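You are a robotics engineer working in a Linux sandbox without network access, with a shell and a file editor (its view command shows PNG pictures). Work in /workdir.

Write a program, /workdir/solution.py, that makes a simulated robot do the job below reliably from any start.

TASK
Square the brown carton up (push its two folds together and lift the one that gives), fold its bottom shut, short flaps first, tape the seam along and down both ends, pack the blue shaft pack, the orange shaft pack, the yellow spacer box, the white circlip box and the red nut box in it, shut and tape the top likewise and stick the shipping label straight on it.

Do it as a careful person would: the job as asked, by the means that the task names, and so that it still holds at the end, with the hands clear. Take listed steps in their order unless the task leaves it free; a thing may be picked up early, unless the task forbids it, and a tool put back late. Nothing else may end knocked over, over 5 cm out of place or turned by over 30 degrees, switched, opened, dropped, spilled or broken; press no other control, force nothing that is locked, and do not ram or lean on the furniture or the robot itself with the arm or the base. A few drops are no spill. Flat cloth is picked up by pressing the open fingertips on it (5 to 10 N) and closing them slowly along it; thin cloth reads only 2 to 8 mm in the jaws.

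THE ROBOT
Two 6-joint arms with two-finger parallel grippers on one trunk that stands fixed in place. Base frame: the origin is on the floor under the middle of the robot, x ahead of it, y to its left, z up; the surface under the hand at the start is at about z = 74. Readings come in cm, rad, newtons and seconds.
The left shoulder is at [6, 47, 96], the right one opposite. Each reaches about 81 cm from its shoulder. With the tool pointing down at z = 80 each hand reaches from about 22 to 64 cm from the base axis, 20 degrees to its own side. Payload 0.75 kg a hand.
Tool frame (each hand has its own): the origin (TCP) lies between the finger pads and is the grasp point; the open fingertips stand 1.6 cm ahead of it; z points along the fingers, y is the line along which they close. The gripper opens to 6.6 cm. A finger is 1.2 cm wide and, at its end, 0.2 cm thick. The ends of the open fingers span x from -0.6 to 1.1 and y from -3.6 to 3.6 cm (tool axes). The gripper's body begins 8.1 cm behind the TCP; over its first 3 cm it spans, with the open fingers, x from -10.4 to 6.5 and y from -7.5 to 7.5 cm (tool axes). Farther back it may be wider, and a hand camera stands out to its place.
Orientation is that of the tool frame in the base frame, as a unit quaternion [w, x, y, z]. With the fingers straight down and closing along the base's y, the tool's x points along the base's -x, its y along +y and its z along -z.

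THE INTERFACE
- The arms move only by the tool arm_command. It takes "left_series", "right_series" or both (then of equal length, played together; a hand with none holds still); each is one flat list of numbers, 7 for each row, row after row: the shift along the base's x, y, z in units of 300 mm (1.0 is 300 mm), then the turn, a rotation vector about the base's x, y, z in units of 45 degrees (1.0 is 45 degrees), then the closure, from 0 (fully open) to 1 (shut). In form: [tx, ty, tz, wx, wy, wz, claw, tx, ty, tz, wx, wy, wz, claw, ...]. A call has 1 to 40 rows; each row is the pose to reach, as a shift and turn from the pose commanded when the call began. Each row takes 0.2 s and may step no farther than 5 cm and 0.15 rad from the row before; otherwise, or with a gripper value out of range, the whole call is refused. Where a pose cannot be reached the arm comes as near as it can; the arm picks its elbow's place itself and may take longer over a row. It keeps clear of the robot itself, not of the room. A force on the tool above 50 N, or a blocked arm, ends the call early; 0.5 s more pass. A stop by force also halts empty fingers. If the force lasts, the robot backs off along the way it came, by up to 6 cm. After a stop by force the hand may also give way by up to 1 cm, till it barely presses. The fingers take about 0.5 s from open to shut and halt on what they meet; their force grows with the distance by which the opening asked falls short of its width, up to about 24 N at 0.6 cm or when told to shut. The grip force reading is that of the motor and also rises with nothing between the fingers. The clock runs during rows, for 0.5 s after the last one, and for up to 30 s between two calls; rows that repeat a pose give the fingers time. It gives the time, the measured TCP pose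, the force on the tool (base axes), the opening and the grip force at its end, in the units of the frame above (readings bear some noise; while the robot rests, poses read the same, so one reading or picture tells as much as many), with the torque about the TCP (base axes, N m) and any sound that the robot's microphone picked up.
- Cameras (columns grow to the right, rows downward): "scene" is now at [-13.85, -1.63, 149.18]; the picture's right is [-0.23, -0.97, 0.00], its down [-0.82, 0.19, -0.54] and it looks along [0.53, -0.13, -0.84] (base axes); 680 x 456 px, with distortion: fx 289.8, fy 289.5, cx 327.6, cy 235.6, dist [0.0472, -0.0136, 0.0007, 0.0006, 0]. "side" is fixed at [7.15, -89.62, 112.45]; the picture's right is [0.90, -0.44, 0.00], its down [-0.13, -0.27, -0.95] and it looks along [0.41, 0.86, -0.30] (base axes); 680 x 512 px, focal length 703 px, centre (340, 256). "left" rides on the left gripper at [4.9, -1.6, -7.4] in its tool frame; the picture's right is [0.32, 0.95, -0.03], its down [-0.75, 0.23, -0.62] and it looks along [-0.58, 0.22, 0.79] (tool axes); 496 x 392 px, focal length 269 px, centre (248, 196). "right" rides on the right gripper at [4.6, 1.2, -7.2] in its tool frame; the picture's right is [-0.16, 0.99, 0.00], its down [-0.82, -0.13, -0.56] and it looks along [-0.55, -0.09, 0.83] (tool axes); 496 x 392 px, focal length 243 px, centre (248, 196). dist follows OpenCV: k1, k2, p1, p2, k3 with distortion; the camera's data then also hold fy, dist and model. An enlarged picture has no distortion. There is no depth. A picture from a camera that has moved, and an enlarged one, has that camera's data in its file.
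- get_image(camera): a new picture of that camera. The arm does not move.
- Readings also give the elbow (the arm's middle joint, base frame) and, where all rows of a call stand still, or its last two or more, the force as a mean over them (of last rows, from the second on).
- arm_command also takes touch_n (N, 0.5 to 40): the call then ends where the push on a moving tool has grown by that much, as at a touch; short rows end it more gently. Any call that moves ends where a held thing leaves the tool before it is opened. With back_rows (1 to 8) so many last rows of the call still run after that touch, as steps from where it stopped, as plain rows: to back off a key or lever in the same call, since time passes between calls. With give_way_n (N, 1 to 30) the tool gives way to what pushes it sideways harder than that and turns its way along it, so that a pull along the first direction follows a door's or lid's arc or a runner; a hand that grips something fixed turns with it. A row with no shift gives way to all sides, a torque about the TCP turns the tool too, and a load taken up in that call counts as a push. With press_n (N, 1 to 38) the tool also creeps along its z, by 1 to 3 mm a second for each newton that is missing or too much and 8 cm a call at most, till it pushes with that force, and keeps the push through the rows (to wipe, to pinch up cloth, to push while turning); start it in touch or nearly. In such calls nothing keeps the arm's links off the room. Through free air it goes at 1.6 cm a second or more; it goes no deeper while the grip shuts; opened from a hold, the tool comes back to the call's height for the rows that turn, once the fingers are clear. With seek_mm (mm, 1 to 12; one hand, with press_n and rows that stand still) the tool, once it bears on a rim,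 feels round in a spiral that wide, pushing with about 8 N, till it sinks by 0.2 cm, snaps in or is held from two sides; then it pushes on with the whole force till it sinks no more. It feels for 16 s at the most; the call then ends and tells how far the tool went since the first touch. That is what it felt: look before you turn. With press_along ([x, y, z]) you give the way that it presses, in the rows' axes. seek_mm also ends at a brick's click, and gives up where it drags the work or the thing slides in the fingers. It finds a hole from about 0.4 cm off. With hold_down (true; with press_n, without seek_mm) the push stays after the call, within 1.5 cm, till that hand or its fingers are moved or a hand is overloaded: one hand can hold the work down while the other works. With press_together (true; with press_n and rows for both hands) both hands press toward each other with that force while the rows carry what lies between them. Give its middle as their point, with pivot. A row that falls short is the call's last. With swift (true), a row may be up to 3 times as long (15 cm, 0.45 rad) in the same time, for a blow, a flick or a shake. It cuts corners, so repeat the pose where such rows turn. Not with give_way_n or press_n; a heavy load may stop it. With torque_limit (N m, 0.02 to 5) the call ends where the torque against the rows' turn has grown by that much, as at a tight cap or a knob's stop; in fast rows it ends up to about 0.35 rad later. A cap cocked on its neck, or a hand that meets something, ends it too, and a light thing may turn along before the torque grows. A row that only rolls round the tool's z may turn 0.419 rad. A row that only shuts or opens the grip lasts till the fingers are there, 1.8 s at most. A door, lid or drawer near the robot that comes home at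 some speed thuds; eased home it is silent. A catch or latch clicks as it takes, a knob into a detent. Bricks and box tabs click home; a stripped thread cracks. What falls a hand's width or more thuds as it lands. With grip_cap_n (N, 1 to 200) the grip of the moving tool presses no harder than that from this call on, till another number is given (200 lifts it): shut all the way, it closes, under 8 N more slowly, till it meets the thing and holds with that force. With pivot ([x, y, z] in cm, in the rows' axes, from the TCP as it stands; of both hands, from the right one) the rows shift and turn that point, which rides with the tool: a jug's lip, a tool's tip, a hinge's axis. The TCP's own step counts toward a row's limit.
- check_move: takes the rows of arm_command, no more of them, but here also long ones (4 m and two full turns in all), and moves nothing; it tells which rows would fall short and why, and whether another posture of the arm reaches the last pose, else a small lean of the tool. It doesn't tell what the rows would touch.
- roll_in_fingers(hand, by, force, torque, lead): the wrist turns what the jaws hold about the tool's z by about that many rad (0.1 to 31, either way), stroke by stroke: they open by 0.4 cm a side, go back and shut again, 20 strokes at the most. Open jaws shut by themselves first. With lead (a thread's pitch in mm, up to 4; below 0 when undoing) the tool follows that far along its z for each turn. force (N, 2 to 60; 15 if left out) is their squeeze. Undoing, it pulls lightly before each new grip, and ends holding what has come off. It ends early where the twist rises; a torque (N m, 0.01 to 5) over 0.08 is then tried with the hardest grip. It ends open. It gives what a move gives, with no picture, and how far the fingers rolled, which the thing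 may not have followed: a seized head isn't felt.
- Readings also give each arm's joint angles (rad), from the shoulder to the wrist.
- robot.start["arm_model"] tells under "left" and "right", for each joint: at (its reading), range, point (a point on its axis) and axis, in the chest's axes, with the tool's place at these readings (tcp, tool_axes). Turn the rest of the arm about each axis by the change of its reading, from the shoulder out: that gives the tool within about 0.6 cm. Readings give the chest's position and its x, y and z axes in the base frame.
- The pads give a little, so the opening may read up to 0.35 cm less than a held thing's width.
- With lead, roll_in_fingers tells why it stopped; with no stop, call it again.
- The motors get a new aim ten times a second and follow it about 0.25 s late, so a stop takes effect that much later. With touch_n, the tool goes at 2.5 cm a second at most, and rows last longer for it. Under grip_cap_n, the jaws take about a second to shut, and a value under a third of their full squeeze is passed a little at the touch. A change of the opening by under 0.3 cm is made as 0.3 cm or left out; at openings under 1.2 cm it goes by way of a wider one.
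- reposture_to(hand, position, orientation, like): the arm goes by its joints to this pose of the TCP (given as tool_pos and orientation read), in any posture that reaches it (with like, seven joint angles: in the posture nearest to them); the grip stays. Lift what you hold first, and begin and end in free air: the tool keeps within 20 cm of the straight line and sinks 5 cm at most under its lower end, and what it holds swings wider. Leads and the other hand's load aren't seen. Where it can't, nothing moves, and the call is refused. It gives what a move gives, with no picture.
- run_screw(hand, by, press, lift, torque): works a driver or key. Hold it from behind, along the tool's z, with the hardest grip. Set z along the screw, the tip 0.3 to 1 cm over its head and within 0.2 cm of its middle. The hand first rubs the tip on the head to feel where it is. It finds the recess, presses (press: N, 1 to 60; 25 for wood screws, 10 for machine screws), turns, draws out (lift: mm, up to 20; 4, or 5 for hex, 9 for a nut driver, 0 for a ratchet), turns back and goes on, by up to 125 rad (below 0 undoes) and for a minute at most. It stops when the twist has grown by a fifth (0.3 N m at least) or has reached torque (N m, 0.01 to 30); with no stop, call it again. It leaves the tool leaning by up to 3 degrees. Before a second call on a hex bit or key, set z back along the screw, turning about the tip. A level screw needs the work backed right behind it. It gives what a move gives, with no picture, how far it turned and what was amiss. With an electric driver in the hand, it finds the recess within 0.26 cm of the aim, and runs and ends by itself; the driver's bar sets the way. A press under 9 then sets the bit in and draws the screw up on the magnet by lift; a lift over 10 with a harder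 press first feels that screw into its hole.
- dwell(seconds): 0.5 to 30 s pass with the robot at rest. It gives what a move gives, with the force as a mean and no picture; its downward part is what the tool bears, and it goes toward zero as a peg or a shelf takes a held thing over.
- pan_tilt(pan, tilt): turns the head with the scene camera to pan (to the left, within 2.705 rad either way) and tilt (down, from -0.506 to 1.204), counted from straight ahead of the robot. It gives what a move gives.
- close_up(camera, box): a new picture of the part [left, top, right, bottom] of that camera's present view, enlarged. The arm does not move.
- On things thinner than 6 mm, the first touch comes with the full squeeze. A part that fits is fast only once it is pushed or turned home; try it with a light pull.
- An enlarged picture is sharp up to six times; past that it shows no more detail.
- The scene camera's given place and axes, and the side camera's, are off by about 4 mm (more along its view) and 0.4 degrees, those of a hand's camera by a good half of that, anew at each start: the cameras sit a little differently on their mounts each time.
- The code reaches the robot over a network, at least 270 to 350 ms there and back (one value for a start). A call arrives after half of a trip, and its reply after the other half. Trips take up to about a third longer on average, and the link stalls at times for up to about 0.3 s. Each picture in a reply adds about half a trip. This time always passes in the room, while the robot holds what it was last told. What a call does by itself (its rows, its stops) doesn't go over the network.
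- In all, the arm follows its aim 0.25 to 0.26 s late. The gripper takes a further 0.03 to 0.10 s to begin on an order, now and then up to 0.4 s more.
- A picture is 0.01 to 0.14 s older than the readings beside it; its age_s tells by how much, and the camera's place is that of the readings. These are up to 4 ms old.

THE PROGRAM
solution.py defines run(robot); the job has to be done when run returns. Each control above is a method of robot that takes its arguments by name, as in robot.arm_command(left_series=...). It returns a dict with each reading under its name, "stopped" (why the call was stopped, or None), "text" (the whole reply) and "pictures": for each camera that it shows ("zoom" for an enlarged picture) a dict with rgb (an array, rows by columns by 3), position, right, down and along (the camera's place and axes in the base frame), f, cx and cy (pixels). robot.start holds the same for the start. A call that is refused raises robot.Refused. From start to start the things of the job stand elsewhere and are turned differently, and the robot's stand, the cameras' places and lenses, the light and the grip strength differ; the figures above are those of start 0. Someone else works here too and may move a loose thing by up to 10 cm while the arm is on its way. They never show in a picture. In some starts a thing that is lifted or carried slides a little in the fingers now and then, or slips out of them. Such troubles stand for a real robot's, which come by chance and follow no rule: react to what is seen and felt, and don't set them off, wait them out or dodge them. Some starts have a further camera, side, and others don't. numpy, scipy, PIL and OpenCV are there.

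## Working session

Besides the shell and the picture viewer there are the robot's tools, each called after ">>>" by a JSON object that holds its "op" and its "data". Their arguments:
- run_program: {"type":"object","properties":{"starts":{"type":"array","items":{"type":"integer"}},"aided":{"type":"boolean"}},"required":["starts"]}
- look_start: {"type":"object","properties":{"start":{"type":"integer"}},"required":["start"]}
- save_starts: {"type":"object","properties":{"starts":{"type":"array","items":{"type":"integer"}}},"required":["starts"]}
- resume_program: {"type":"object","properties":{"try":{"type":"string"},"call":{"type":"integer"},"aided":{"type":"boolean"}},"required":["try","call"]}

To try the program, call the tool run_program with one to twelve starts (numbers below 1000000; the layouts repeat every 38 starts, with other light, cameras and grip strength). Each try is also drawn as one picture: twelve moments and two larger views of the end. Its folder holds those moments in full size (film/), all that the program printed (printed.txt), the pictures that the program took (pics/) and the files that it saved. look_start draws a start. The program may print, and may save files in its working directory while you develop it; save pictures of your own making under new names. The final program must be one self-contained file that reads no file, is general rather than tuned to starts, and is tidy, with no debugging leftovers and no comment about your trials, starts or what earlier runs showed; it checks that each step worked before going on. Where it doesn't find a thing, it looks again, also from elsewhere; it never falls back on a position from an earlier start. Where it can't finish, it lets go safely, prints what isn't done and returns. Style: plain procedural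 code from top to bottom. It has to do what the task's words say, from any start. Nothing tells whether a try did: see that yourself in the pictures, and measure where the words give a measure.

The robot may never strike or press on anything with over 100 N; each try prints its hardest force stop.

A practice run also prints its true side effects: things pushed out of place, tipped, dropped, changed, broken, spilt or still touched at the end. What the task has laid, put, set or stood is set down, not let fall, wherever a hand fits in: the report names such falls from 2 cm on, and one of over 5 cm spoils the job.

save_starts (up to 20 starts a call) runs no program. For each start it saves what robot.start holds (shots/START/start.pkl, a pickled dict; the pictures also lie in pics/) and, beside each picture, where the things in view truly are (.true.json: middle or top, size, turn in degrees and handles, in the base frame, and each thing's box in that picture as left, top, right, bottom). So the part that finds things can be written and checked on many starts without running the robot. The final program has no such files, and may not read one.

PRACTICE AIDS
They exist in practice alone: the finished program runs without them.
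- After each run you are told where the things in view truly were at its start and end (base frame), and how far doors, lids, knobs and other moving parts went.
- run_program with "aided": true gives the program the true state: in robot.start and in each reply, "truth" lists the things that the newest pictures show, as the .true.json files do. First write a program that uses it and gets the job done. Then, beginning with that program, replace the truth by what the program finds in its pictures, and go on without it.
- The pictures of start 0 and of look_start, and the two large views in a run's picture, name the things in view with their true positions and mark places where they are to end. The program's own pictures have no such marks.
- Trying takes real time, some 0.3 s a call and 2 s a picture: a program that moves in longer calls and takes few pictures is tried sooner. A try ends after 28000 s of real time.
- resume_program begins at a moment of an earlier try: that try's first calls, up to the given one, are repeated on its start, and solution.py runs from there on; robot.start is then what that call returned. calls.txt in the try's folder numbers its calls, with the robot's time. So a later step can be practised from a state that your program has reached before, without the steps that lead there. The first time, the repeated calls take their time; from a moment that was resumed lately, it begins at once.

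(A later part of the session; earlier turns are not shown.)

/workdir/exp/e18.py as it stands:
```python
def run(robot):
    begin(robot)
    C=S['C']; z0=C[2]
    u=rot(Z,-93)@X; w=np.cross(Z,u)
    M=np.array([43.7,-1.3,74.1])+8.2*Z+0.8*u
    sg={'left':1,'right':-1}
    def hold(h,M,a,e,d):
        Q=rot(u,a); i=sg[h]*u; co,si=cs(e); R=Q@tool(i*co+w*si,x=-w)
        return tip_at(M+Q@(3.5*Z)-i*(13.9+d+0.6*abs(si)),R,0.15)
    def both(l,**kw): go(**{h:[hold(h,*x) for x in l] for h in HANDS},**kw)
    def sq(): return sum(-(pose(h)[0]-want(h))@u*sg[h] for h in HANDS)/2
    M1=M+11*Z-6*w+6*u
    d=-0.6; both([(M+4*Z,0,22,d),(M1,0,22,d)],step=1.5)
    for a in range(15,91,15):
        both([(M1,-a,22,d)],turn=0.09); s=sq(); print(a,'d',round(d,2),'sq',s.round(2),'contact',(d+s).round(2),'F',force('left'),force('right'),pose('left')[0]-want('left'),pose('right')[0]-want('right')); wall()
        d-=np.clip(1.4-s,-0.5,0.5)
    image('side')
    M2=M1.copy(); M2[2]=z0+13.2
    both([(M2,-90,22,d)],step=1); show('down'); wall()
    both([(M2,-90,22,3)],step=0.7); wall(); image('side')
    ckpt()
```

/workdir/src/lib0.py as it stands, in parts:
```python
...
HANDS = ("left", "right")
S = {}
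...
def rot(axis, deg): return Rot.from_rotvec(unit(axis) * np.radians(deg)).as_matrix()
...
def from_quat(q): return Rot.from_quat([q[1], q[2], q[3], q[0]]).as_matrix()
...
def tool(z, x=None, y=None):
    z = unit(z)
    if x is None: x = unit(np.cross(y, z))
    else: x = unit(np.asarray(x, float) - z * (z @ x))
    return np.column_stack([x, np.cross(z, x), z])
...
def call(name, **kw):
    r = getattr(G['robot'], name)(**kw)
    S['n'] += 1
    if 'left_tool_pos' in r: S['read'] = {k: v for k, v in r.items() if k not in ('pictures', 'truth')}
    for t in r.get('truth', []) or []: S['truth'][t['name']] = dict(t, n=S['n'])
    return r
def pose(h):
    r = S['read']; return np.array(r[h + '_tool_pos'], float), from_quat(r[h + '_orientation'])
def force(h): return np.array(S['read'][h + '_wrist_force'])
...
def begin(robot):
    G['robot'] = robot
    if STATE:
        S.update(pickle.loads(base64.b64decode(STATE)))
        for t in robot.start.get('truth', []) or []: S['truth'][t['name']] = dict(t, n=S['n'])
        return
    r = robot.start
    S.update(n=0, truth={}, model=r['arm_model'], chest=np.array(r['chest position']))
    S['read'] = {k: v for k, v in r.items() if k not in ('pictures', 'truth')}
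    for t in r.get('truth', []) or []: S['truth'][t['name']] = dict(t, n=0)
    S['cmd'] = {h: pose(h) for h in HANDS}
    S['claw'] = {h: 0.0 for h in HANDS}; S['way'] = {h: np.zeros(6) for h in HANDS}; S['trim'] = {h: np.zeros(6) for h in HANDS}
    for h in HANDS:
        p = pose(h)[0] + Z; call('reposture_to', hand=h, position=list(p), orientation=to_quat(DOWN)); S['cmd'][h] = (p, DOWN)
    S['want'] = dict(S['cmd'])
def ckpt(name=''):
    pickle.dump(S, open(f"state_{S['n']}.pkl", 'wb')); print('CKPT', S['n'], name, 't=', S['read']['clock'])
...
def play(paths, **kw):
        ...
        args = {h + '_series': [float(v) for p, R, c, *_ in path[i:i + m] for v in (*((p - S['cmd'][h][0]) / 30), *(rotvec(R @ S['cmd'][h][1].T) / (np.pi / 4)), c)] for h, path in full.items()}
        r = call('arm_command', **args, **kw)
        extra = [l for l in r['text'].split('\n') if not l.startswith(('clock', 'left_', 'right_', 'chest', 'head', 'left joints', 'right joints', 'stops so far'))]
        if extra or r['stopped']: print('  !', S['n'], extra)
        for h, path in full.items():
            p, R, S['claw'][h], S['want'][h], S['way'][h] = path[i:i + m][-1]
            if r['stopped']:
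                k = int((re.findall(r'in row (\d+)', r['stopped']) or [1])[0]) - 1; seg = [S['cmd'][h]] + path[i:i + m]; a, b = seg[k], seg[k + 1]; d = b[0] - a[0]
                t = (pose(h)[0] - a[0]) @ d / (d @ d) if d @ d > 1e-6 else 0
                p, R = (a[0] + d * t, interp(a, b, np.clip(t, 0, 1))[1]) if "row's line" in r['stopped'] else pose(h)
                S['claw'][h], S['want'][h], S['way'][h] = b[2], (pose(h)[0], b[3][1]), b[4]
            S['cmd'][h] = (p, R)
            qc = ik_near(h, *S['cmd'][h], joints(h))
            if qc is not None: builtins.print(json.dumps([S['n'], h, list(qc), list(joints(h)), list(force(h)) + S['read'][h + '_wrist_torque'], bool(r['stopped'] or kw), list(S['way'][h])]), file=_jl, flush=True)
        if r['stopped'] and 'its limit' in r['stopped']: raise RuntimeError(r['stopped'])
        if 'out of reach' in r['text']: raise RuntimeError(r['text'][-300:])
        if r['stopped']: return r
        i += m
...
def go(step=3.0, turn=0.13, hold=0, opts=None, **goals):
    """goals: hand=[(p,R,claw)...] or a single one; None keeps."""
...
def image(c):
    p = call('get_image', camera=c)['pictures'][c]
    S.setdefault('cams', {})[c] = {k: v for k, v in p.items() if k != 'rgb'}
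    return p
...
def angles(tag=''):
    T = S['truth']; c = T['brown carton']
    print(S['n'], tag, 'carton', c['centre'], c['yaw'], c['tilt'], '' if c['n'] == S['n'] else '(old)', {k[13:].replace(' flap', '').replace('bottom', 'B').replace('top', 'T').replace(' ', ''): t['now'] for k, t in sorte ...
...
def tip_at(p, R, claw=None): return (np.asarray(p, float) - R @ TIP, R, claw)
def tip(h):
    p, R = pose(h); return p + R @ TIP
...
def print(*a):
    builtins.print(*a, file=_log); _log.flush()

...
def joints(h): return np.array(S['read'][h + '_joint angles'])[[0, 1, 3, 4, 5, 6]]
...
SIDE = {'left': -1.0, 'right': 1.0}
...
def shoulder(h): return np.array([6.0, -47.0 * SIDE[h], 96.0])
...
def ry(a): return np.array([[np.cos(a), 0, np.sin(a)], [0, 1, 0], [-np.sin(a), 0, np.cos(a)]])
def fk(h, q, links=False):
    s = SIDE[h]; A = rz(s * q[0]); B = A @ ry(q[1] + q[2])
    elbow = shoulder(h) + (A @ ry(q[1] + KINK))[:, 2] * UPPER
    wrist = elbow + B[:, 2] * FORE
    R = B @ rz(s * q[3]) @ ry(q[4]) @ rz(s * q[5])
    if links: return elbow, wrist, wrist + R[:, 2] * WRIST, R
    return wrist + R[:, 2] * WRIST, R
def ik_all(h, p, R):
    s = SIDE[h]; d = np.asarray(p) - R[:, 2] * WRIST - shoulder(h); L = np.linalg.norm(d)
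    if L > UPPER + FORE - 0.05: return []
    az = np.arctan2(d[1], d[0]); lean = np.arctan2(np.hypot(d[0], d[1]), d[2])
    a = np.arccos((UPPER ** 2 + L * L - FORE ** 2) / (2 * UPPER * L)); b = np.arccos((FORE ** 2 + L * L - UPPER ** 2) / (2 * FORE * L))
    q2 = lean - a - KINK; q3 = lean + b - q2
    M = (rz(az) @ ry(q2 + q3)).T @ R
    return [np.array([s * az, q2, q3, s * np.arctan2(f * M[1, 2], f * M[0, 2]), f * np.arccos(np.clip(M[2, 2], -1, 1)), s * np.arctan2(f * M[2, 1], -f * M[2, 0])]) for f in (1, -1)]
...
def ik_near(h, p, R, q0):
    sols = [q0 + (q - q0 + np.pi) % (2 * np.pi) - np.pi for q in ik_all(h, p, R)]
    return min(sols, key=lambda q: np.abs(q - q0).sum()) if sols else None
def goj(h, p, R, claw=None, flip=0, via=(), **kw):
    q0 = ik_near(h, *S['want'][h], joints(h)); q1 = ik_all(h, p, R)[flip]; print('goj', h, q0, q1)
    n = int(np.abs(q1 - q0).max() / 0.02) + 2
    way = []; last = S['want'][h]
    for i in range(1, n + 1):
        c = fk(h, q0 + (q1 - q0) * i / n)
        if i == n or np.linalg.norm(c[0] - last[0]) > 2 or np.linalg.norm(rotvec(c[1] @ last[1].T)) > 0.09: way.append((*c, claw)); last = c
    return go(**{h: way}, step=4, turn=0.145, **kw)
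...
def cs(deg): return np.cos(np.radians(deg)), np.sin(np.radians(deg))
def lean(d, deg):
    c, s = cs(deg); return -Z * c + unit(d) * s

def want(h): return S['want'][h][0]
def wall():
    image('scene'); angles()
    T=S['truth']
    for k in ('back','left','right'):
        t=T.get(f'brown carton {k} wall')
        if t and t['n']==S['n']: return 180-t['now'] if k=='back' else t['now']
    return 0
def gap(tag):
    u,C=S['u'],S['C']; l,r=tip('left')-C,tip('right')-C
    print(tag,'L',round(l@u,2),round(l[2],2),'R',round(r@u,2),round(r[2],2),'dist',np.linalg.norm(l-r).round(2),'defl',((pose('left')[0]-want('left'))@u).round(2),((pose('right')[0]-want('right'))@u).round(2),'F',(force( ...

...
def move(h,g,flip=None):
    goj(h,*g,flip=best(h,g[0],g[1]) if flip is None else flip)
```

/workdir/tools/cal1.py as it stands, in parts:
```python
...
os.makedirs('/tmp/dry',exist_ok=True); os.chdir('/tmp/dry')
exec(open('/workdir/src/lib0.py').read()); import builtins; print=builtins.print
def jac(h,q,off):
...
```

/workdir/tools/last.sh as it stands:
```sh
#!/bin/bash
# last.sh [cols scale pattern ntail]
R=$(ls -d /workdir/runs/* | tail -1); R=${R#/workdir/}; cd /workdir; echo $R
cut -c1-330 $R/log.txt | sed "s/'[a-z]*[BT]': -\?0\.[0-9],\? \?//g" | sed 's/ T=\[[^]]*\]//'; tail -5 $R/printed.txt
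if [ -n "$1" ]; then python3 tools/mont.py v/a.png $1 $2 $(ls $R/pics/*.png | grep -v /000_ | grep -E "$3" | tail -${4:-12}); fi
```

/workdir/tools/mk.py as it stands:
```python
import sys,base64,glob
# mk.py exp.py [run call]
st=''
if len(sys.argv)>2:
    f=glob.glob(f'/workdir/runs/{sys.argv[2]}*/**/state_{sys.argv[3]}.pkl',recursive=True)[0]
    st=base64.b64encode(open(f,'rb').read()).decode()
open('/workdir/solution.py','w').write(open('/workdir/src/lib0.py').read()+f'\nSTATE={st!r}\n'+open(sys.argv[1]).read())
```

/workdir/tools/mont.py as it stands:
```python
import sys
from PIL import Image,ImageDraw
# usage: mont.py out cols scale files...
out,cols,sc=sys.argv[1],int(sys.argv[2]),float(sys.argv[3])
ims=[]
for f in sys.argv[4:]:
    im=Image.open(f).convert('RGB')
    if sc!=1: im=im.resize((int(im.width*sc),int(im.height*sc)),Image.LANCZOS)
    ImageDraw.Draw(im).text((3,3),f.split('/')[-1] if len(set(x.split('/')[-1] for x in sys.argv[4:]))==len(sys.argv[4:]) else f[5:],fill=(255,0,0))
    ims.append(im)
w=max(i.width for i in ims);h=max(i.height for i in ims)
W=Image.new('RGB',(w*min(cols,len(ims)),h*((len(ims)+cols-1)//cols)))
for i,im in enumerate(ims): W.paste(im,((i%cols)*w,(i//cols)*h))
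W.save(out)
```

```bash
cd /workdir && cat > tools/cal2.py <<'EOF'
exec(open('/workdir/tools/cal1.py').read().split('for f in sorted')[0])
from scipy.optimize import least_squares
for f in sorted(glob.glob('/workdir/runs/023*/cal.txt')):
    D=[json.loads(l) for l in open(f)]
    for h in HANDS:
        d=[r for r in D if r[0]==h and r[7] and r[9]>3]
        if len(d)<10: continue
        Q=np.array([r[1] for r in d]); C=np.array([r[4] for r in d])
        def rel(x):
            o=[]
            for q,c in zip(Q,C):
                p,R=fk(h,q+np.r_[x[:5],0]); B=Rot.from_rotvec([x[8],x[9],0]).as_matrix(); p=shoulder(h)+B@(p-shoulder(h))+x[5:8]; o.append((B@R).T@(c-p))
            return np.array(o)
        r=least_squares(lambda x:np.r_[np.diff(rel(x),axis=0).ravel(),x*[.5,.5,.5,.5,.5,.02,.02,.02,1,1]],np.zeros(10),loss='cauchy',f_scale=0.07)
        print(f,h,np.degrees(r.x[:5]),r.x[5:8],np.degrees(r.x[8:]))
        o=rel(r.x)
        for k in range(3): print('   ',' '.join('%.1f'%v for v in o[:,k]))
EOF
python3 tools/cal2.py
```

```text
/workdir/runs/023_start20/cal.txt left [ 1.32  0.2   0.19 -4.29  0.58] [ 0.26 -0.39  0.11] [ 0.22 -0.23]
    -0.1 -0.0 -0.1 -0.0 -0.1 -0.2 -0.0 0.0 -0.1 -0.0 -0.1 -0.1 -0.1 -0.0 -0.0 -0.0 -0.0 0.0 0.1 0.1 0.1 -0.1 0.0 0.0 -0.0 -0.0 0.0 0.1 0.1 -0.1 -0.0 -0.0 0.0 0.1 0.3 0.2 0.3 0.2 0.1 0.2 0.5 0.4 0.5 0.4 0.4
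    0.1 0.0 0.1 0.1 0.1 -0.0 0.1 -0.0 0.1 0.1 0.1 0.0 0.0 0.1 0.1 0.0 0.1 0.0 0.1 -0.1 0.0 -0.1 0.0 -0.0 0.0 -0.0 0.0 0.0 0.1 -0.0 0.1 0.0 -0.0 0.0 0.1 -0.0 -0.1 -0.1 -0.0 -0.0 -0.1 0.0 0.0 0.1 -0.0
    0.5 0.5 0.4 0.5 0.5 0.5 0.5 0.5 0.5 0.4 0.5 0.5 0.5 0.6 0.4 0.5 0.5 0.5 0.6 0.5 0.5 0.5 0.6 0.6 0.5 0.5 0.6 0.6 0.7 0.5 0.6 0.5 0.5 1.0 1.0 1.0 1.0 1.1 1.1 0.9 1.2 1.2 1.0 1.0 1.1
/workdir/runs/023_start20/cal.txt right [ 0.08  0.33  0.33 -0.54 -0.22] [0.02 0.09 0.23] [ 0.31 -0.24]
    -0.2 -0.2 -0.2 -0.2 -0.1 -0.2 -0.1 -0.2 -0.1 -0.2 -0.1 -0.1 -0.2 -0.2 -0.3 -0.3 -0.6 -0.8 -0.6 -0.6 -0.6 -0.6 -0.7 -0.6 -0.6 -0.6 -0.6 -0.8 -0.8 -0.7 -0.8 -0.7 -0.6 -0.7 -0.8 -0.7 -0.7 -0.6 -0.5 -0.5 -0.7 -0.7 -0.5 -0.4 -0.6
    -0.1 0.1 0.0 -0.0 0.1 0.1 0.1 -0.0 0.2 -0.0 0.1 0.1 -0.0 0.0 0.0 0.0 -0.1 -0.0 -0.1 -0.0 -0.1 -0.0 0.0 0.0 0.1 -0.0 0.0 0.0 -0.1 0.0 0.0 0.1 0.1 0.0 -0.0 0.0 0.0 -0.0 -0.0 -0.0 0.1 0.0 0.0 -0.0 -0.0
    0.6 0.7 0.6 0.5 0.5 0.7 0.6 0.5 0.6 0.6 0.8 0.9 1.0 0.9 0.9 0.9 1.2 1.4 1.5 1.5 1.4 1.4 1.4 1.4 1.4 1.4 1.5 1.8 1.8 1.8 1.7 1.8 1.8 1.8 1.8 1.8 1.8 1.8 1.9 2.0 2.0 2.0 2.0 2.0 2.0
/workdir/runs/023_start3/cal.txt left [-0.77 -0.22  0.15  1.87  2.24] [0.78 0.07 0.12] [0.03 0.19]
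    -0.6 -0.6 -0.6 -0.6 -0.6 -0.6 -0.6 -0.6 -0.7 -0.6 -0.7 -0.6 -0.5 -0.7 -0.6 -0.6 -0.6 -0.5 -0.5
    0.1 -0.0 0.0 0.0 0.1 -0.1 0.0 0.0 0.1 0.0 0.1 0.1 0.1 0.0 -0.0 0.0 -0.0 -0.0 0.0
    1.0 1.0 0.9 0.9 1.0 1.0 1.0 1.1 1.0 1.0 1.0 1.0 1.0 1.0 1.0 1.0 1.0 1.0 1.0
```

```bash
cd /workdir && python3 - <<'EOF'
s=open('exp/e18.py').read()
s=s[:s.index("    for a in range(15,91,15)")]+"""    for a in [25]+list(range(29,60,4)):
        both([(M1,-a,22,d)],turn=0.09); s=sq(); print(a,S['read']['clock'],'sq',s.round(2),'contact',(d+s).round(2),'F',force('left'),force('right'),pose('left')[0]-want('left'),pose('right')[0]-want('right'))
        image('left'); image('right'); angles()
        if s<0.7: break
"""
open('exp/e20.py','w').write(s)
EOF
python3 tools/mk.py exp/e20.py 021 53; python3 tools/dry.py 20
```

```text
dry ok
```

>>> {"op": "resume_program", "data": {"try": "021_start20", "call": 53, "aided": true}}

```text
start 20: the program ran to its end; ended at 106 s after 19 calls; force stops 0; side effects: ct carton right is still touched; ct carton left is still touched; ct carton front bottom is still touched; picture: runs/024_start20/film.png
truly, at the start (base frame, cm): brown carton middle [44.3, -0.7, 74.1], turned -92.0 degrees; blue shaft pack middle [64.3, -24.6, 75.1], turned -84.0 degrees; brown carton inside top [39.8, -0.5, 82.2], turned -92.0 degrees; orange shaft pack middle [63.7, 7.4, 75.1], turned -90.0 degrees; yellow spacer box middle [42.9, 37.6, 75.4], turned 138.0 degrees; white circlip box middle [30.3, 18.5, 75.4], turned 103.0 degrees; red nut box middle [43.8, 28.4, 75.4], turned 12.0 degrees; shipping label middle [54.1, 31.2, 81.2], turned -89.0 degrees; brown carton left bottom flap middle [35.8, 5.2, 74.7], turned to 0.0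 degrees (shut 90.0, open 0.0); label feeder middle [56.7, 31.2, 77.4], turned -89.0 degrees; brown carton left wall middle [44.5, 4.8, 74.7], turned to 2.0 degrees (shut 90.0, open 0.0); brown carton front bottom flap middle [35.2, -0.3, 74.1], turned to 0.0 degrees (shut 90.0, open 0.0); brown carton back bottom flap middle [34.6, -16.3, 75.0], turned to 0.0 degrees (shut 90.0, open 0.0); brown carton left top flap middle [53.2, 4.5, 74.7], turned to 0.0 degrees (shut 90.0, open 0.0); brown carton back wall middle [43.7, -16.6, 75.0], turned to 178.0 degrees (shut 90.0, open 0.0); brown carton front top flap middle [53.4, -1.0, 74.1], turned to 0.0 degrees (shut 90.0, open 0.0)
truly, at the end (base frame, cm): brown carton middle [30.9, -7.3, 81.6], turned -76.0 degrees; blue shaft pack middle [64.3, -24.6, 75.1], turned -84.0 degrees; brown carton inside top [29.6, -5.6, 90.7], turned -76.0 degrees; orange shaft pack middle [63.7, 7.4, 75.1], turned -90.0 degrees; yellow spacer box middle [42.9, 37.6, 75.4], turned 138.0 degrees; white circlip box middle [29.9, 20.1, 75.4], turned 108.0 degrees; red nut box middle [43.8, 28.4, 75.4], turned 12.0 degrees; shipping label middle [54.1, 31.2, 81.2], turned -89.0 degrees; brown carton right wall middle [37.3, -20.8, 92.0], turned to 69.6 degrees (shut 90.0, open 0.0); brown carton right bottom flap middle [29.3, -22.0, 95.3], turned to 0.0 degrees (shut 90.0, open 0.0); brown carton right top flap middle [45.2, -19.6, 88.6], turned to -0.0 degrees (shut 90.0, open 0.0); brown carton left wall middle [31.0, 5.2, 86.3], turned to 69.6 degrees (shut 90.0, open 0.0); brown carton left top flap middle [39.0, 6.4, 82.9], turned to 0.0 degrees (shut 90.0, open 0.0); brown carton back wall middle [37.4, -8.3, 96.6], turned to 110.4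 degrees (shut 90.0, open 0.0); brown carton back top flap middle [45.7, -7.1, 93.1], turned to 0.0 degrees (shut 90.0, open 0.0); brown carton left bottom flap middle [23.1, 3.9, 89.7], turned to 1.2 degrees (shut 90.0, open 0.0)
truly, parts that move: brown carton left bottom flap turns from 90 (shut) to 0 (open) degrees: 0 at the start, 0 to 1.2 on the way, 1.2 at the end; brown carton left wall turns from 90 (shut) to 0 (open) degrees: 2 at the start, 2 to 89.3 on the way, 69.6 at the end; brown carton front bottom flap turns from 90 (shut) to 0 (open) degrees: 0 at the start, 0 to 0 on the way, 0 at the end; brown carton back bottom flap turns from 90 (shut) to 0 (open) degrees: 0 at the start, 0 to 0 on the way, 0 at the end; brown carton left top flap turns from 90 (shut) to 0 (open) degrees: 0 at the start, 0 to 0 on the way, 0 at the end; brown carton back wall turns from 90 (shut) to 0 (open) degrees: 178 at the start, 90.7 to 178 on the way, 110.4 at the end; brown carton front top flap turns from 90 (shut) to 0 (open) degrees: 0 at the start, 0 to 0 on the way, 0 at the end; brown carton right wall turns from 90 (shut) to 0 (open) degrees: 89.3 at the start, 69.6 to 89.3 on the way, 69.6 at the end
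```

```bash
cd /workdir && tools/last.sh 4 0.7 'left|right' 8
```

```text
runs/024_start20
25 92.4 sq 1.45 contact 0.85 F [-2.9 20.4 -9.9] [ -2.6 -18.4  -7.8] [ 1.46  1.56 -0.65] [ 1.19 -1.34  0.14]
57  carton [35.4, -8.0, 84.8] -93.0 25  {'backwall': 94.4, 'leftB': 1.2, 'leftwall': 85.7, 'rightwall': 85.6}
29 94.7 sq 1.43 contact 0.83 F [-1.7 18.6 -9. ] [ -3.1 -17.8  -7.2] [ 1.41  1.54 -0.66] [ 1.13 -1.32  0.15]
60  carton [34.9, -7.9, 85.0] -93.0 29  {'backwall': 95.0, 'leftB': 1.2, 'leftwall': 85.0, 'rightwall': 85.0}
33 97.2 sq 1.42 contact 0.82 F [-3.2 18.9 -7. ] [ -2.7 -17.8  -7.9] [ 1.37  1.47 -0.57] [ 1.12 -1.36  0.16]
63  carton [34.3, -7.9, 85.2] -93.0 32  {'backwall': 94.8, 'leftB': 1.2, 'leftwall': 85.2, 'rightwall': 85.2}
37 99.6 sq 1.4 contact 0.8 F [-5.6 20.2 -3.5] [ -4.6 -16.5  -4.9] [ 1.33  1.55 -0.61] [ 1.   -1.24  0.14]
66  carton [33.8, -7.9, 85.4] -93.0 36  {'backwall': 94.7, 'leftB': 1.2, 'leftwall': 85.3, 'rightwall': 85.3}
41 101.9 sq 1.37 contact 0.77 F [-8.5 21.8  0.8] [ -8.2 -17.5   1.2] [ 1.29  1.52 -0.72] [ 0.99 -1.21  0.24]
69  carton [33.3, -7.9, 85.6] -93.0 40  {'backwall': 95.0, 'leftB': 1.2, 'leftwall': 85.0, 'rightwall': 85.0}
45 104.2 sq 0.39 contact -0.21 F [-7.3  6.2  2.6] [-7.7 -2.4  1.6] [ 0.32  0.43 -0.27] [ 0.33 -0.35 -0.15]
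72  carton [30.9, -7.3, 81.6] -76.0 26  {'backwall': 110.4, 'leftB': 1.2, 'leftwall': 69.6, 'rightwall': 69.6}
```

View /workdir/v/a.png

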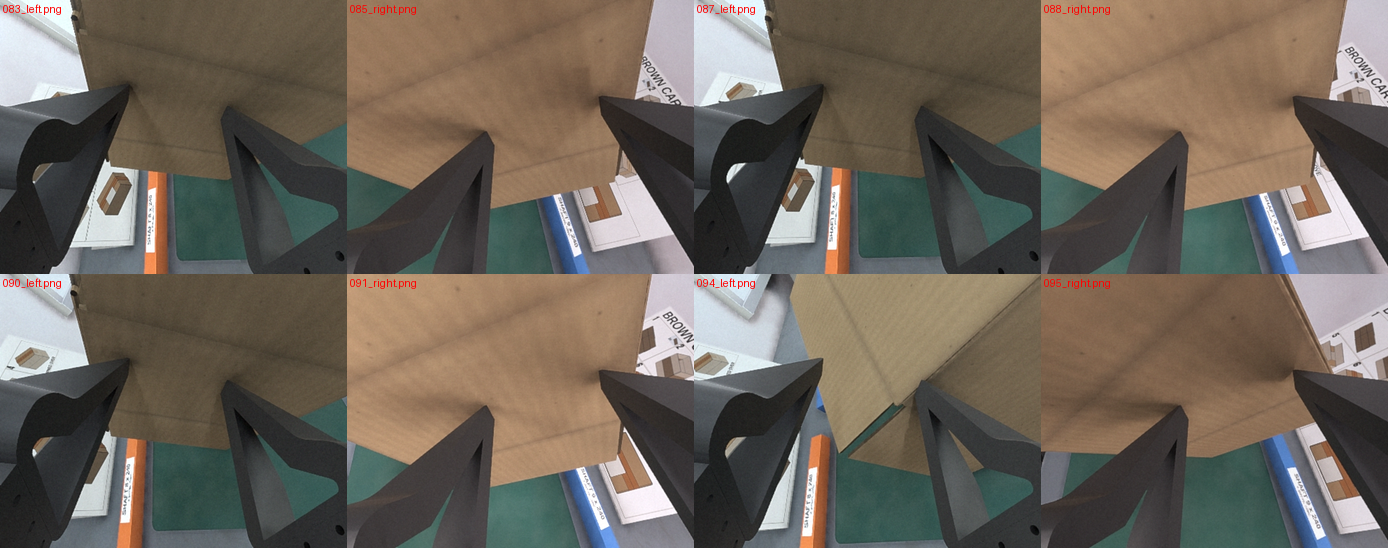

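```bash
cd /workdir && cat >> tools/cal2.py <<'EOF'
        def ang(y):
            o=[]
            for k,rr in enumerate(d):
                R=Rot.from_rotvec([r.x[8],r.x[9],0]).as_matrix()@fk(h,np.array(rr[1])+np.r_[r.x[:5],y[0]])[1]@ry(y[1]+y[2]*k/45)
                o+=[((np.degrees(np.arctan2(R[1,0],R[0,0]))-rr[5]+90)%180-90)*np.hypot(R[0,0],R[1,0]),np.degrees(np.arccos(-R[2,2]))-rr[6]]
            return np.array(o)
        a=least_squares(ang,np.zeros(3),loss='cauchy'); print('  j6',np.degrees(a.x),np.median(abs(a.fun)))
EOF
python3 tools/cal2.py | grep -v '^    '
python3 - <<'EOF'
s=open('/workdir/src/lib0.py').read()
s=s.replace("""def pose(h):
    r = S['read']; return np.array(r[h + '_tool_pos'], float), from_quat(r[h + '_orientation'])""","""def read_pose(h):
    r = S['read']; return np.array(r[h + '_tool_pos'], float), from_quat(r[h + '_orientation'])
def cal(h): return S.get('cal', {}).get(h, np.zeros(11))
def true_fk(h, q):
    c = cal(h); p, R = fk(h, q + c[:6]); B = Rot.from_rotvec([c[9], c[10], 0]).as_matrix()
    return shoulder(h) + B @ (p - shoulder(h)) + c[6:9], B @ R
def pose(h): return true_fk(h, joints(h))
def ik_all(h, p, R):
    c = cal(h); B = Rot.from_rotvec([c[9], c[10], 0]).as_matrix()
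    return [(q - c[:6] + np.pi) % (2 * np.pi) - np.pi for q in ik_nominal(h, shoulder(h) + B.T @ (np.asarray(p) - c[6:9] - shoulder(h)), B.T @ R)]
def set_cal(**c):
    for h, v in c.items():
        q = ik_near(h, *S['want'][h], joints(h)); v = np.array(v, float); v[:6] = np.radians(v[:6]); v[9:] = np.radians(v[9:])
        S.setdefault('cal', {})[h] = v; S['want'][h] = true_fk(h, q)""")
s=s.replace("def ik_all(h, p, R):\n    s = SIDE","def ik_nominal(h, p, R):\n    s = SIDE")
s=s.replace("t = (pose(h)[0] - a[0]) @ d","t = (read_pose(h)[0] - a[0]) @ d").replace("""in r['stopped'] else pose(h)""","""in r['stopped'] else read_pose(h)""")
s=s.replace("S['cmd'] = {h: pose(h) for h in HANDS}","S['cmd'] = {h: read_pose(h) for h in HANDS}")
open('/workdir/src/lib0.py','w').write(s)
EOF
```

```text
/workdir/runs/023_start20/cal.txt left [ 1.32  0.2   0.19 -4.29  0.58] [ 0.26 -0.39  0.11] [ 0.22 -0.23]
  j6 [ 1.42 -2.4   0.81] 0.6300439483419602
/workdir/runs/023_start20/cal.txt right [ 0.08  0.33  0.33 -0.54 -0.22] [0.02 0.09 0.23] [ 0.31 -0.24]
  j6 [-0.51 -5.68 24.92] 0.689678864734784
/workdir/runs/023_start3/cal.txt left [-0.77 -0.22  0.15  1.87  2.24] [0.78 0.07 0.12] [0.03 0.19]
  j6 [ 1.97 11.88  2.01] 0.16903832955984532
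```

```bash
cd /workdir && sed -i 's/        c = fk(h, q0 + (q1 - q0) \* i \/ n)/        c = true_fk(h, q0 + (q1 - q0) * i \/ n)/' src/lib0.py && cat >> src/lib0.py <<'EOF'
def cal20(): set_cal(left=[1.32,0.2,0.19,-4.29,0.58,1.42,0.26,-0.39,0.11,0.22,-0.23],right=[0.08,0.33,0.33,-0.54,-0.22,-0.5,0.02,0.09,0.23,0.31,-0.24])
EOF
cat > exp/e21.py <<'EOF'
def run(robot):
    begin(robot); cal20()
    C=S['C']; z0=C[2]
    c=S['truth']['brown carton']; u=rot(Z,c['yaw'])@X; w=np.cross(Z,u)
    M=np.array(c['centre'])+8.2*Z+0.8*u
    sg={'left':1,'right':-1}
    def hold(h,M,a,e,d):
        Q=rot(u,a); i=sg[h]*u; co,si=cs(e); R=Q@tool(i*co+w*si,x=-w)
        return tip_at(M+Q@(3.0*Z+0.55*w)-i*(13.9+d+0.6*abs(si)),R,0.15)
    def both(l,**kw): go(**{h:[hold(h,*x) for x in l] for h in HANDS},**kw)
    def sq(): return sum(-(pose(h)[0]-want(h))@u*sg[h] for h in HANDS)/2
    def rep(a): s=sq(); print(a,'sq',s.round(2),'contact',(d+s).round(2),'F',force('left'),force('right'),pose('left')[0]-want('left'),pose('right')[0]-want('right')); wall(); return s
    go(right=(want('right')+10*Z+10*u,))
    for h in HANDS: move(h,hold(h,M+18*Z,0,22,6),0)
    d=-1.2
    both([(M,0,22,4),(M,0,22,1)]); both([(M,0,22,d)],step=0.6); rep('sq')
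    ckpt()
    M1=M+8.5*Z-6*w+6*u
    both([(M+4*Z,0,22,d),(M1,0,22,d)],step=1.5); rep('lift')
    for a in (30,60,90):
        both([(M1,-a+15,22,d),(M1,-a,22,d)],turn=0.09)
        if rep(a)<0.7: return
    M2=M1.copy(); M2[2]=z0+13.2
    both([(M2,-90,22,d)],step=1); rep('down')
    both([(M2,-90,22,3)],step=0.7); wall(); image('side')
    ckpt()
EOF
python3 tools/mk.py exp/e21.py 018 42; python3 tools/dry.py 20
```

```text
dry ok
```

>>> {"op": "resume_program", "data": {"try": "018_start20", "call": 42, "aided": true}}

```text
start 20: the program ran to its end; ended at 94 s after 12 calls; force stops 0; side effects: ct carton right is still touched; ct carton left top is still touched; ct carton front bottom is still touched; picture: runs/025_start20/film.png
truly, at the start (base frame, cm): brown carton middle [44.3, -0.7, 74.1], turned -92.0 degrees; blue shaft pack middle [64.3, -24.6, 75.1], turned -84.0 degrees; brown carton inside top [39.8, -0.5, 82.2], turned -92.0 degrees; orange shaft pack middle [63.7, 7.4, 75.1], turned -90.0 degrees; yellow spacer box middle [42.9, 37.6, 75.4], turned 138.0 degrees; white circlip box middle [30.3, 18.5, 75.4], turned 103.0 degrees; red nut box middle [43.8, 28.4, 75.4], turned 12.0 degrees; shipping label middle [54.1, 31.2, 81.2], turned -89.0 degrees; brown carton left bottom flap middle [35.8, 5.2, 74.7], turned to 0.0 degrees (shut 90.0, open 0.0); label feeder middle [56.7, 31.2, 77.4], turned -89.0 degrees; brown carton left wall middle [44.5, 4.8, 74.7], turned to 2.0 degrees (shut 90.0, open 0.0); brown carton front bottom flap middle [35.2, -0.3, 74.1], turned to 0.0 degrees (shut 90.0, open 0.0); brown carton back bottom flap middle [34.6, -16.3, 75.0], turned to 0.0 degrees (shut 90.0, open 0.0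); brown carton left top flap middle [53.2, 4.5, 74.7], turned to 0.0 degrees (shut 90.0, open 0.0); brown carton back wall middle [43.7, -16.6, 75.0], turned to 178.0 degrees (shut 90.0, open 0.0); brown carton front top flap middle [53.4, -1.0, 74.1], turned to 0.0 degrees (shut 90.0, open 0.0)
truly, at the end (base frame, cm): brown carton middle [32.0, -5.3, 80.9], turned -68.0 degrees; blue shaft pack middle [64.3, -24.6, 75.1], turned -84.0 degrees; brown carton inside top [30.7, -4.3, 90.1], turned -68.0 degrees; orange shaft pack middle [63.7, 7.4, 75.1], turned -90.0 degrees; yellow spacer box middle [42.9, 37.6, 75.4], turned 138.0 degrees; white circlip box middle [29.9, 20.1, 75.4], turned 108.0 degrees; red nut box middle [43.8, 28.4, 75.4], turned 12.0 degrees; shipping label middle [54.1, 31.2, 81.2], turned -89.0 degrees; brown carton right wall middle [40.7, -19.7, 89.9], turned to 58.6 degrees (shut 90.0, open 0.0); brown carton right bottom flap middle [33.1, -22.2, 93.4], turned to 0.0 degrees (shut 90.0, open 0.0); brown carton left top flap middle [38.5, 7.9, 82.5], turned to 0.0 degrees (shut 90.0, open 0.0); brown carton right top flap middle [48.4, -17.3, 86.5], turned to -0.0 degrees (shut 90.0, open 0.0); brown carton left wall middle [30.8, 5.4, 86.0], turned to 58.6 degrees (shut 90.0, open 0.0); brown carton back wall middle [39.5, -9.0, 94.9], turned to 121.4 degrees (shut 90.0, open 0.0); brown carton back top flap middle [47.5, -6.5, 91.3], turned to 0.0 degrees (shut 90.0, open 0.0); brown carton back bottom flap middle [31.5, -11.6, 98.5], turned to 0.0 degrees (shut 90.0, open 0.0)
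truly, parts that move: brown carton left bottom flap turns from 90 (shut) to 0 (open) degrees: 0 at the start, 0 to 1.2 on the way, 1.2 at the end; brown carton left wall turns from 90 (shut) to 0 (open) degrees: 2 at the start, 2 to 89.7 on the way, 58.6 at the end; brown carton front bottom flap turns from 90 (shut) to 0 (open) degrees: 0 at the start, 0 to 0.1 on the way, 0.1 at the end; brown carton back bottom flap turns from 90 (shut) to 0 (open) degrees: 0 at the start, 0 to 0 on the way, 0 at the end; brown carton left top flap turns from 90 (shut) to 0 (open) degrees: 0 at the start, 0 to 0 on the way, 0 at the end; brown carton back wall turns from 90 (shut) to 0 (open) degrees: 178 at the start, 90.4 to 178 on the way, 121.4 at the end; brown carton front top flap turns from 90 (shut) to 0 (open) degrees: 0 at the start, 0 to 0 on the way, 0 at the end; brown carton right wall turns from 90 (shut) to 0 (open) degrees: 85.7 at the start, 58.6 to 89.7 on the way, 58.6 at the end
```

```bash
cd /workdir && tools/last.sh
```

```text
runs/025_start20
goj left [-0.07  0.16  1.44  0.56  1.6   1.46] [ 0.22  0.2   2.14  2.08  1.16 -0.89]
goj right [0.46 0.19 1.45 0.35 1.32 2.01] [ 0.18  0.09  2.31  2.06  1.18 -0.93]
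sq sq 1.21 contact 0.01 F [-6.2 14.6  6.3] [ -7.2 -15.5   7.1] [ 1.2   1.29 -0.15] [ 0.94 -1.11 -0.07]
48  carton [44.6, -2.0, 74.1] -93.0 0  {'backwall': 90.4, 'leftB': 1.2, 'leftwall': 89.7, 'rightwall': 89.7}
CKPT 48  t= 84.0
lift sq 1.21 contact 0.01 F [ 8.4 12.1 -8.3] [  4.4 -11.   -8.2] [ 1.68  1.56 -0.42] [ 0.8  -0.82  0.14]
50  carton [38.4, -7.4, 82.5] -94.0 1  {'backwall': 91.6, 'leftB': 1.2, 'leftwall': 88.4, 'rightwall': 88.4}
30 sq 1.25 contact 0.05 F [-1.4 16.5 -9.4] [ -4.6 -15.3  -8.5] [ 1.31  1.46 -0.82] [ 0.81 -1.02 -0.12]
52  carton [34.3, -7.3, 83.4] -94.0 30  {'backwall': 91.3, 'leftB': 1.2, 'leftwall': 88.7, 'rightwall': 88.7}
60 sq 0.31 contact -0.89 F [-7.8  5.5  3.2] [-8.  -3.8  2.3] [ 0.23  0.28 -0.23] [ 0.29 -0.33 -0.15]
54  carton [32.0, -5.3, 80.9] -68.0 25  {'backwall': 121.4, 'leftwall': 58.6, 'rightwall': 58.6}
```

```bash
cd /workdir && python3 - <<'EOF'
s=open('exp/e21.py').read()
s=s.replace("begin(robot); cal20()","begin(robot)").replace("c=S['truth']['brown carton'];","c=dict(centre=[43.7,-1.3,74.1],yaw=-93);")
s=s[:s.index("    go(right=(want('right')+10*Z")]+"""    d=-1.2
    M1=M+8.5*Z-6*w+6*u
    for k,P in enumerate([M+4*Z,M1,M1+8*Z,M1+8*Z+6*w,M1+6*w,M1]):
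        both([(P,0,22,d)],step=1.5)
        if rep(k)<0.7: return
    ckpt()
    for a in (30,60,90):
        both([(M1,-a+15,22,d),(M1,-a,22,d)],turn=0.09)
        if rep(a)<0.7: return
    M2=M1.copy(); M2[2]=z0+13.2
    both([(M2,-90,22,d)],step=1); rep('down')
    both([(M2,-90,22,3)],step=0.7); wall(); image('side')
    ckpt()
"""
open('exp/e22.py','w').write(s)
EOF
python3 tools/mk.py exp/e22.py 025 48; python3 tools/dry.py 20
```

```text
dry ok
```

>>> {"op": "resume_program", "data": {"try": "025_start20", "call": 48, "aided": true}}

```text
start 20: the program ran to its end; ended at 106 s after 16 calls; force stops 0; side effects: ct carton is still touched; ct carton right is still touched; ct carton back top is still touched; picture: runs/026_start20/film.png
truly, at the start (base frame, cm): brown carton middle [44.3, -0.7, 74.1], turned -92.0 degrees; blue shaft pack middle [64.3, -24.6, 75.1], turned -84.0 degrees; brown carton inside top [39.8, -0.5, 82.2], turned -92.0 degrees; orange shaft pack middle [63.7, 7.4, 75.1], turned -90.0 degrees; yellow spacer box middle [42.9, 37.6, 75.4], turned 138.0 degrees; white circlip box middle [30.3, 18.5, 75.4], turned 103.0 degrees; red nut box middle [43.8, 28.4, 75.4], turned 12.0 degrees; shipping label middle [54.1, 31.2, 81.2], turned -89.0 degrees; brown carton left bottom flap middle [35.8, 5.2, 74.7], turned to 0.0 degrees (shut 90.0, open 0.0); label feeder middle [56.7, 31.2, 77.4], turned -89.0 degrees; brown carton left wall middle [44.5, 4.8, 74.7], turned to 2.0 degrees (shut 90.0, open 0.0); brown carton front bottom flap middle [35.2, -0.3, 74.1], turned to 0.0 degrees (shut 90.0, open 0.0); brown carton back bottom flap middle [34.6, -16.3, 75.0], turned to 0.0 degrees (shut 90.0, open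 0.0); brown carton left top flap middle [53.2, 4.5, 74.7], turned to 0.0 degrees (shut 90.0, open 0.0); brown carton back wall middle [43.7, -16.6, 75.0], turned to 178.0 degrees (shut 90.0, open 0.0); brown carton front top flap middle [53.4, -1.0, 74.1], turned to 0.0 degrees (shut 90.0, open 0.0)
truly, at the end (base frame, cm): brown carton middle [25.8, -7.0, 81.4], turned -63.0 degrees; blue shaft pack middle [64.3, -24.6, 75.1], turned -84.0 degrees; brown carton inside top [26.5, -7.1, 90.7], turned -63.0 degrees; orange shaft pack middle [63.7, 7.4, 75.1], turned -90.0 degrees; yellow spacer box middle [42.9, 37.6, 75.4], turned 138.0 degrees; white circlip box middle [29.9, 20.1, 75.4], turned 108.0 degrees; red nut box middle [43.8, 28.4, 75.4], turned 12.0 degrees; shipping label middle [54.1, 31.2, 81.2], turned -89.0 degrees; brown carton right wall middle [36.9, -19.5, 87.4], turned to 73.8 degrees (shut 90.0, open 0.0); brown carton right bottom flap middle [30.4, -23.0, 92.1], turned to 0.0 degrees (shut 90.0, open 0.0); brown carton back top flap middle [42.3, -3.9, 89.6], turned to 1.1 degrees (shut 90.0, open 0.0); brown carton right top flap middle [43.4, -15.9, 82.7], turned to -0.0 degrees (shut 90.0, open 0.0); brown carton left top flap middle [30.9, 8.4, 83.8], turned to 0.0 degrees (shut 90.0, open 0.0); brown carton back wall middle [35.5, -7.6, 94.5], turned to 106.2 degrees (shut 90.0, open 0.0); brown carton left wall middle [24.4, 4.9, 88.5], turned to 73.8 degrees (shut 90.0, open 0.0); brown carton back bottom flap middle [28.8, -11.3, 99.4], turned to 0.0 degrees (shut 90.0, open 0.0)
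truly, parts that move: brown carton left bottom flap turns from 90 (shut) to 0 (open) degrees: 0 at the start, 0 to 1.2 on the way, 1.2 at the end; brown carton left wall turns from 90 (shut) to 0 (open) degrees: 2 at the start, 2 to 89.7 on the way, 73.8 at the end; brown carton front bottom flap turns from 90 (shut) to 0 (open) degrees: 0 at the start, 0 to 0.1 on the way, 0.1 at the end; brown carton back bottom flap turns from 90 (shut) to 0 (open) degrees: 0 at the start, 0 to 0 on the way, 0 at the end; brown carton left top flap turns from 90 (shut) to 0 (open) degrees: 0 at the start, 0 to 0 on the way, 0 at the end; brown carton back wall turns from 90 (shut) to 0 (open) degrees: 178 at the start, 90.4 to 178 on the way, 106.2 at the end; brown carton front top flap turns from 90 (shut) to 0 (open) degrees: 0 at the start, 0 to 0 on the way, 0 at the end; brown carton right wall turns from 90 (shut) to 0 (open) degrees: 85.7 at the start, 73.8 to 89.7 on the way, 73.8 at the end
```

```bash
cd /workdir && tools/last.sh
```

```text
runs/026_start20
0 sq 1.24 contact 0.04 F [ 7.9  9.4 -8.8] [ 6.  -8.6 -9.6] [ 1.09  1.3  -0.34] [ 0.88 -1.17 -0.12]
50  carton [44.4, -1.9, 77.9] -93.0 1  {'backwall': 90.9, 'leftB': 1.2, 'leftwall': 89.1, 'rightwall': 89.1}
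1 sq 1.2 contact -0.0 F [  7.7  11.7 -10.1] [  4.8 -11.   -8.5] [ 1.64  1.49 -0.41] [ 0.82 -0.87  0.13]
52  carton [38.4, -7.4, 82.5] -94.0 1  {'backwall': 91.5, 'leftB': 1.2, 'leftwall': 88.5, 'rightwall': 88.5}
2 sq 1.23 contact 0.03 F [-0.2 17.4 -7.7] [ -3.9 -16.3  -7.1] [ 1.53  1.39 -0.29] [ 0.8  -1.03  0.06]
54  carton [38.3, -7.5, 90.6] -94.0 1  {'backwall': 91.1, 'leftB': 1.2, 'leftwall': 88.9, 'rightwall': 88.9}
3 sq 1.24 contact 0.04 F [-7.  18.3 -0.2] [ -8.8 -13.5  -0.1] [ 1.23  1.36 -0.34] [ 0.75 -1.08 -0.11]
56  carton [44.1, -7.8, 90.4] -94.0 1  {'backwall': 90.9, 'leftB': 1.2, 'leftwall': 89.1, 'rightwall': 89.1}
4 sq 1.19 contact -0.01 F [-4.4 14.6  3.2] [ -7.4 -10.6   4.7] [ 1.15  1.34 -0.59] [ 0.56 -1.02 -0.13]
58  carton [44.0, -7.9, 82.2] -94.0 1  {'backwall': 91.0, 'leftB': 1.2, 'leftwall': 89.0, 'rightwall': 89.0}
5 sq 1.24 contact 0.04 F [ 8.5  9.4 -7.6] [  6.2 -14.   -7.6] [ 1.47  1.36 -0.41] [ 1.03 -1.1   0.03]
60  carton [38.4, -7.5, 82.5] -93.0 1  {'backwall': 91.6, 'leftB': 1.2, 'leftwall': 88.4, 'rightwall': 88.4}
CKPT 60  t= 99.7
30 sq 1.23 contact 0.03 F [-0.6 14.8 -8.3] [ -3.7 -15.1  -7.5] [ 1.18  1.38 -0.75] [ 0.78 -1.06 -0.05]
62  carton [34.2, -7.4, 83.4] -93.0 30  {'backwall': 91.4, 'leftB': 1.2, 'leftwall': 88.6, 'rightwall': 88.6}
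60 sq 0.18 contact -1.02 F [-6.9  3.8  2.9] [-8.1 -3.2  2.1] [ 0.15  0.12 -0.2 ] [ 0.21 -0.23 -0.09]
64  carton [25.8, -7.0, 81.4] -63.0 32  {'backT': 1.1, 'backwall': 106.2, 'leftwall': 73.8, 'rightwall': 73.8}
```

```bash
cd /workdir && cat > exp/e23.py <<'EOF'
def square():
    call('pan_tilt',pan=-0.1,tilt=0.85); image('scene')
    c=S['truth']['brown carton']; C=np.array(c['centre']); C[2]-=0.2
    u=rot(Z,c['yaw'])@X; w=np.cross(Z,u)
    S.update(C=C,u=u,w=w)
    def RL(t): return tool(lean(u,t),x=u)
    def RR(t): return tool(lean(-u,t),x=-u)
    pl=C-15.0*u; pr=C+31*u
    go(left=[tip_at(pl+12*Z,RL(22),0.5),tip_at(pl+2*Z,RL(22))],right=[tip_at(pr+12*Z,RR(22),0.5),tip_at(pr+2*Z,RR(22))],step=3)
    go(left=tip_at(pl-0.2*Z,RL(22)),right=tip_at(pr-0.2*Z,RR(22)),step=0.6); gap('down')
    zr=tip('right')[2]-C[2]; zl=tip('left')[2]-C[2]
    go(right=tip_at(pr+(zr+0.5)*Z,RR(22)),left=tip_at(pl+(zl+0.1)*Z,RL(22)))
    go(right=(want('right')-2*u,),left=(want('left')+2*u,),step=0.5); gap('push')
    H=C+((tip('right')-C)@u-16.4)*u+(zr+0.23)*Z
    go(right=(want('right')-0.5*u+4*Z,),step=0.5); gap('lift')
    if wall()<6: return
    def arc(ph,dz=0.6):
        c,s=cs(ph); R=RR(22)
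        return tip_at(H+u*(16*c-0.4-1.1*max(c,0))+Z*(16-dz)*s-0.6*R[:,0],R)
    l0=want('left')
    go(right=[arc(p) for p in range(20,46,5)],step=1)
    go(right=[arc(p) for p in range(50,76,5)],left=[(l0-u*k/6,) for k in range(6)],step=1); gap('75')
    l0=tip('left')
    go(left=[tip_at(l0+0.8*Z+0.2*u,RL(22)),tip_at(l0+0.8*Z+0.2*u,RL(32))],step=1)
    go(right=[arc(p,0.8) for p in range(80,91,5)],step=1); gap('90')
    go(left=[(want('left')+1*Z-2*u,),(want('left')+25*Z-12*u,),(want('left')+30*Z-25*u,)])
    if wall()<60: return
    go(right=[arc(p,0.8) for p in range(95,136,5)],step=1); wall()
    go(right=[arc(p,0.2) for p in range(130,104,-5)],step=1)
    go(right=(want('right')+3*Z,)); go(right=(want('right')+10*Z+10*u,)); wall(); ckpt()
    return True
def run(robot):
    begin(robot)
    if not square(): return
    z0=S['C'][2]
    c=S['truth']['brown carton']; u=rot(Z,c['yaw'])@X; w=np.cross(Z,u)
    M=np.array(c['centre'])+8.2*Z+0.8*u
    sg={'left':1,'right':-1}
    def hold(h,M,a,e,d):
        Q=rot(u,a); i=sg[h]*u; co,si=cs(e); R=Q@tool(i*co+w*si,x=-w)
        return tip_at(M+Q@(3.0*Z+0.55*w)-i*(13.9+d+0.6*abs(si)),R,0.15)
    def both(l,**kw): go(**{h:[hold(h,*x) for x in l] for h in HANDS},**kw)
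    def sq(): return sum(-(pose(h)[0]-want(h))@u*sg[h] for h in HANDS)/2
    def rep(a): s=sq(); print(a,'sq',s.round(2),'contact',(d+s).round(2)); wall(); return s
    for h in HANDS: move(h,hold(h,M+18*Z,0,22,6),0)
    d=-1.0
    both([(M,0,22,4),(M,0,22,1)]); both([(M,0,22,d)],step=0.6); d-=1.2-rep('sq')
    both([(M,0,22,d)],step=0.6)
    ckpt()
    M1=np.array([36,M[1]-4,M[2]+8.5])
    both([(M+4*Z,0,22,d),(M1,0,22,d)],step=1.5); rep('lift')
    for a in (30,60,90):
        both([(M1,-a+15,22,d),(M1,-a,22,d)],turn=0.09); s=rep(a)
        if s<0.5: return
        d-=1.2-s
    M2=M1.copy(); M2[2]=z0+13.2
    both([(M2,-90,22,d)],step=1); rep('down')
    both([(M2,-90,22,3)],step=0.7); wall(); image('side')
    ckpt()
EOF
python3 tools/mk.py exp/e23.py; python3 tools/dry.py 3; python3 tools/dry.py 21
```

```text
dry ok
dry ok
```

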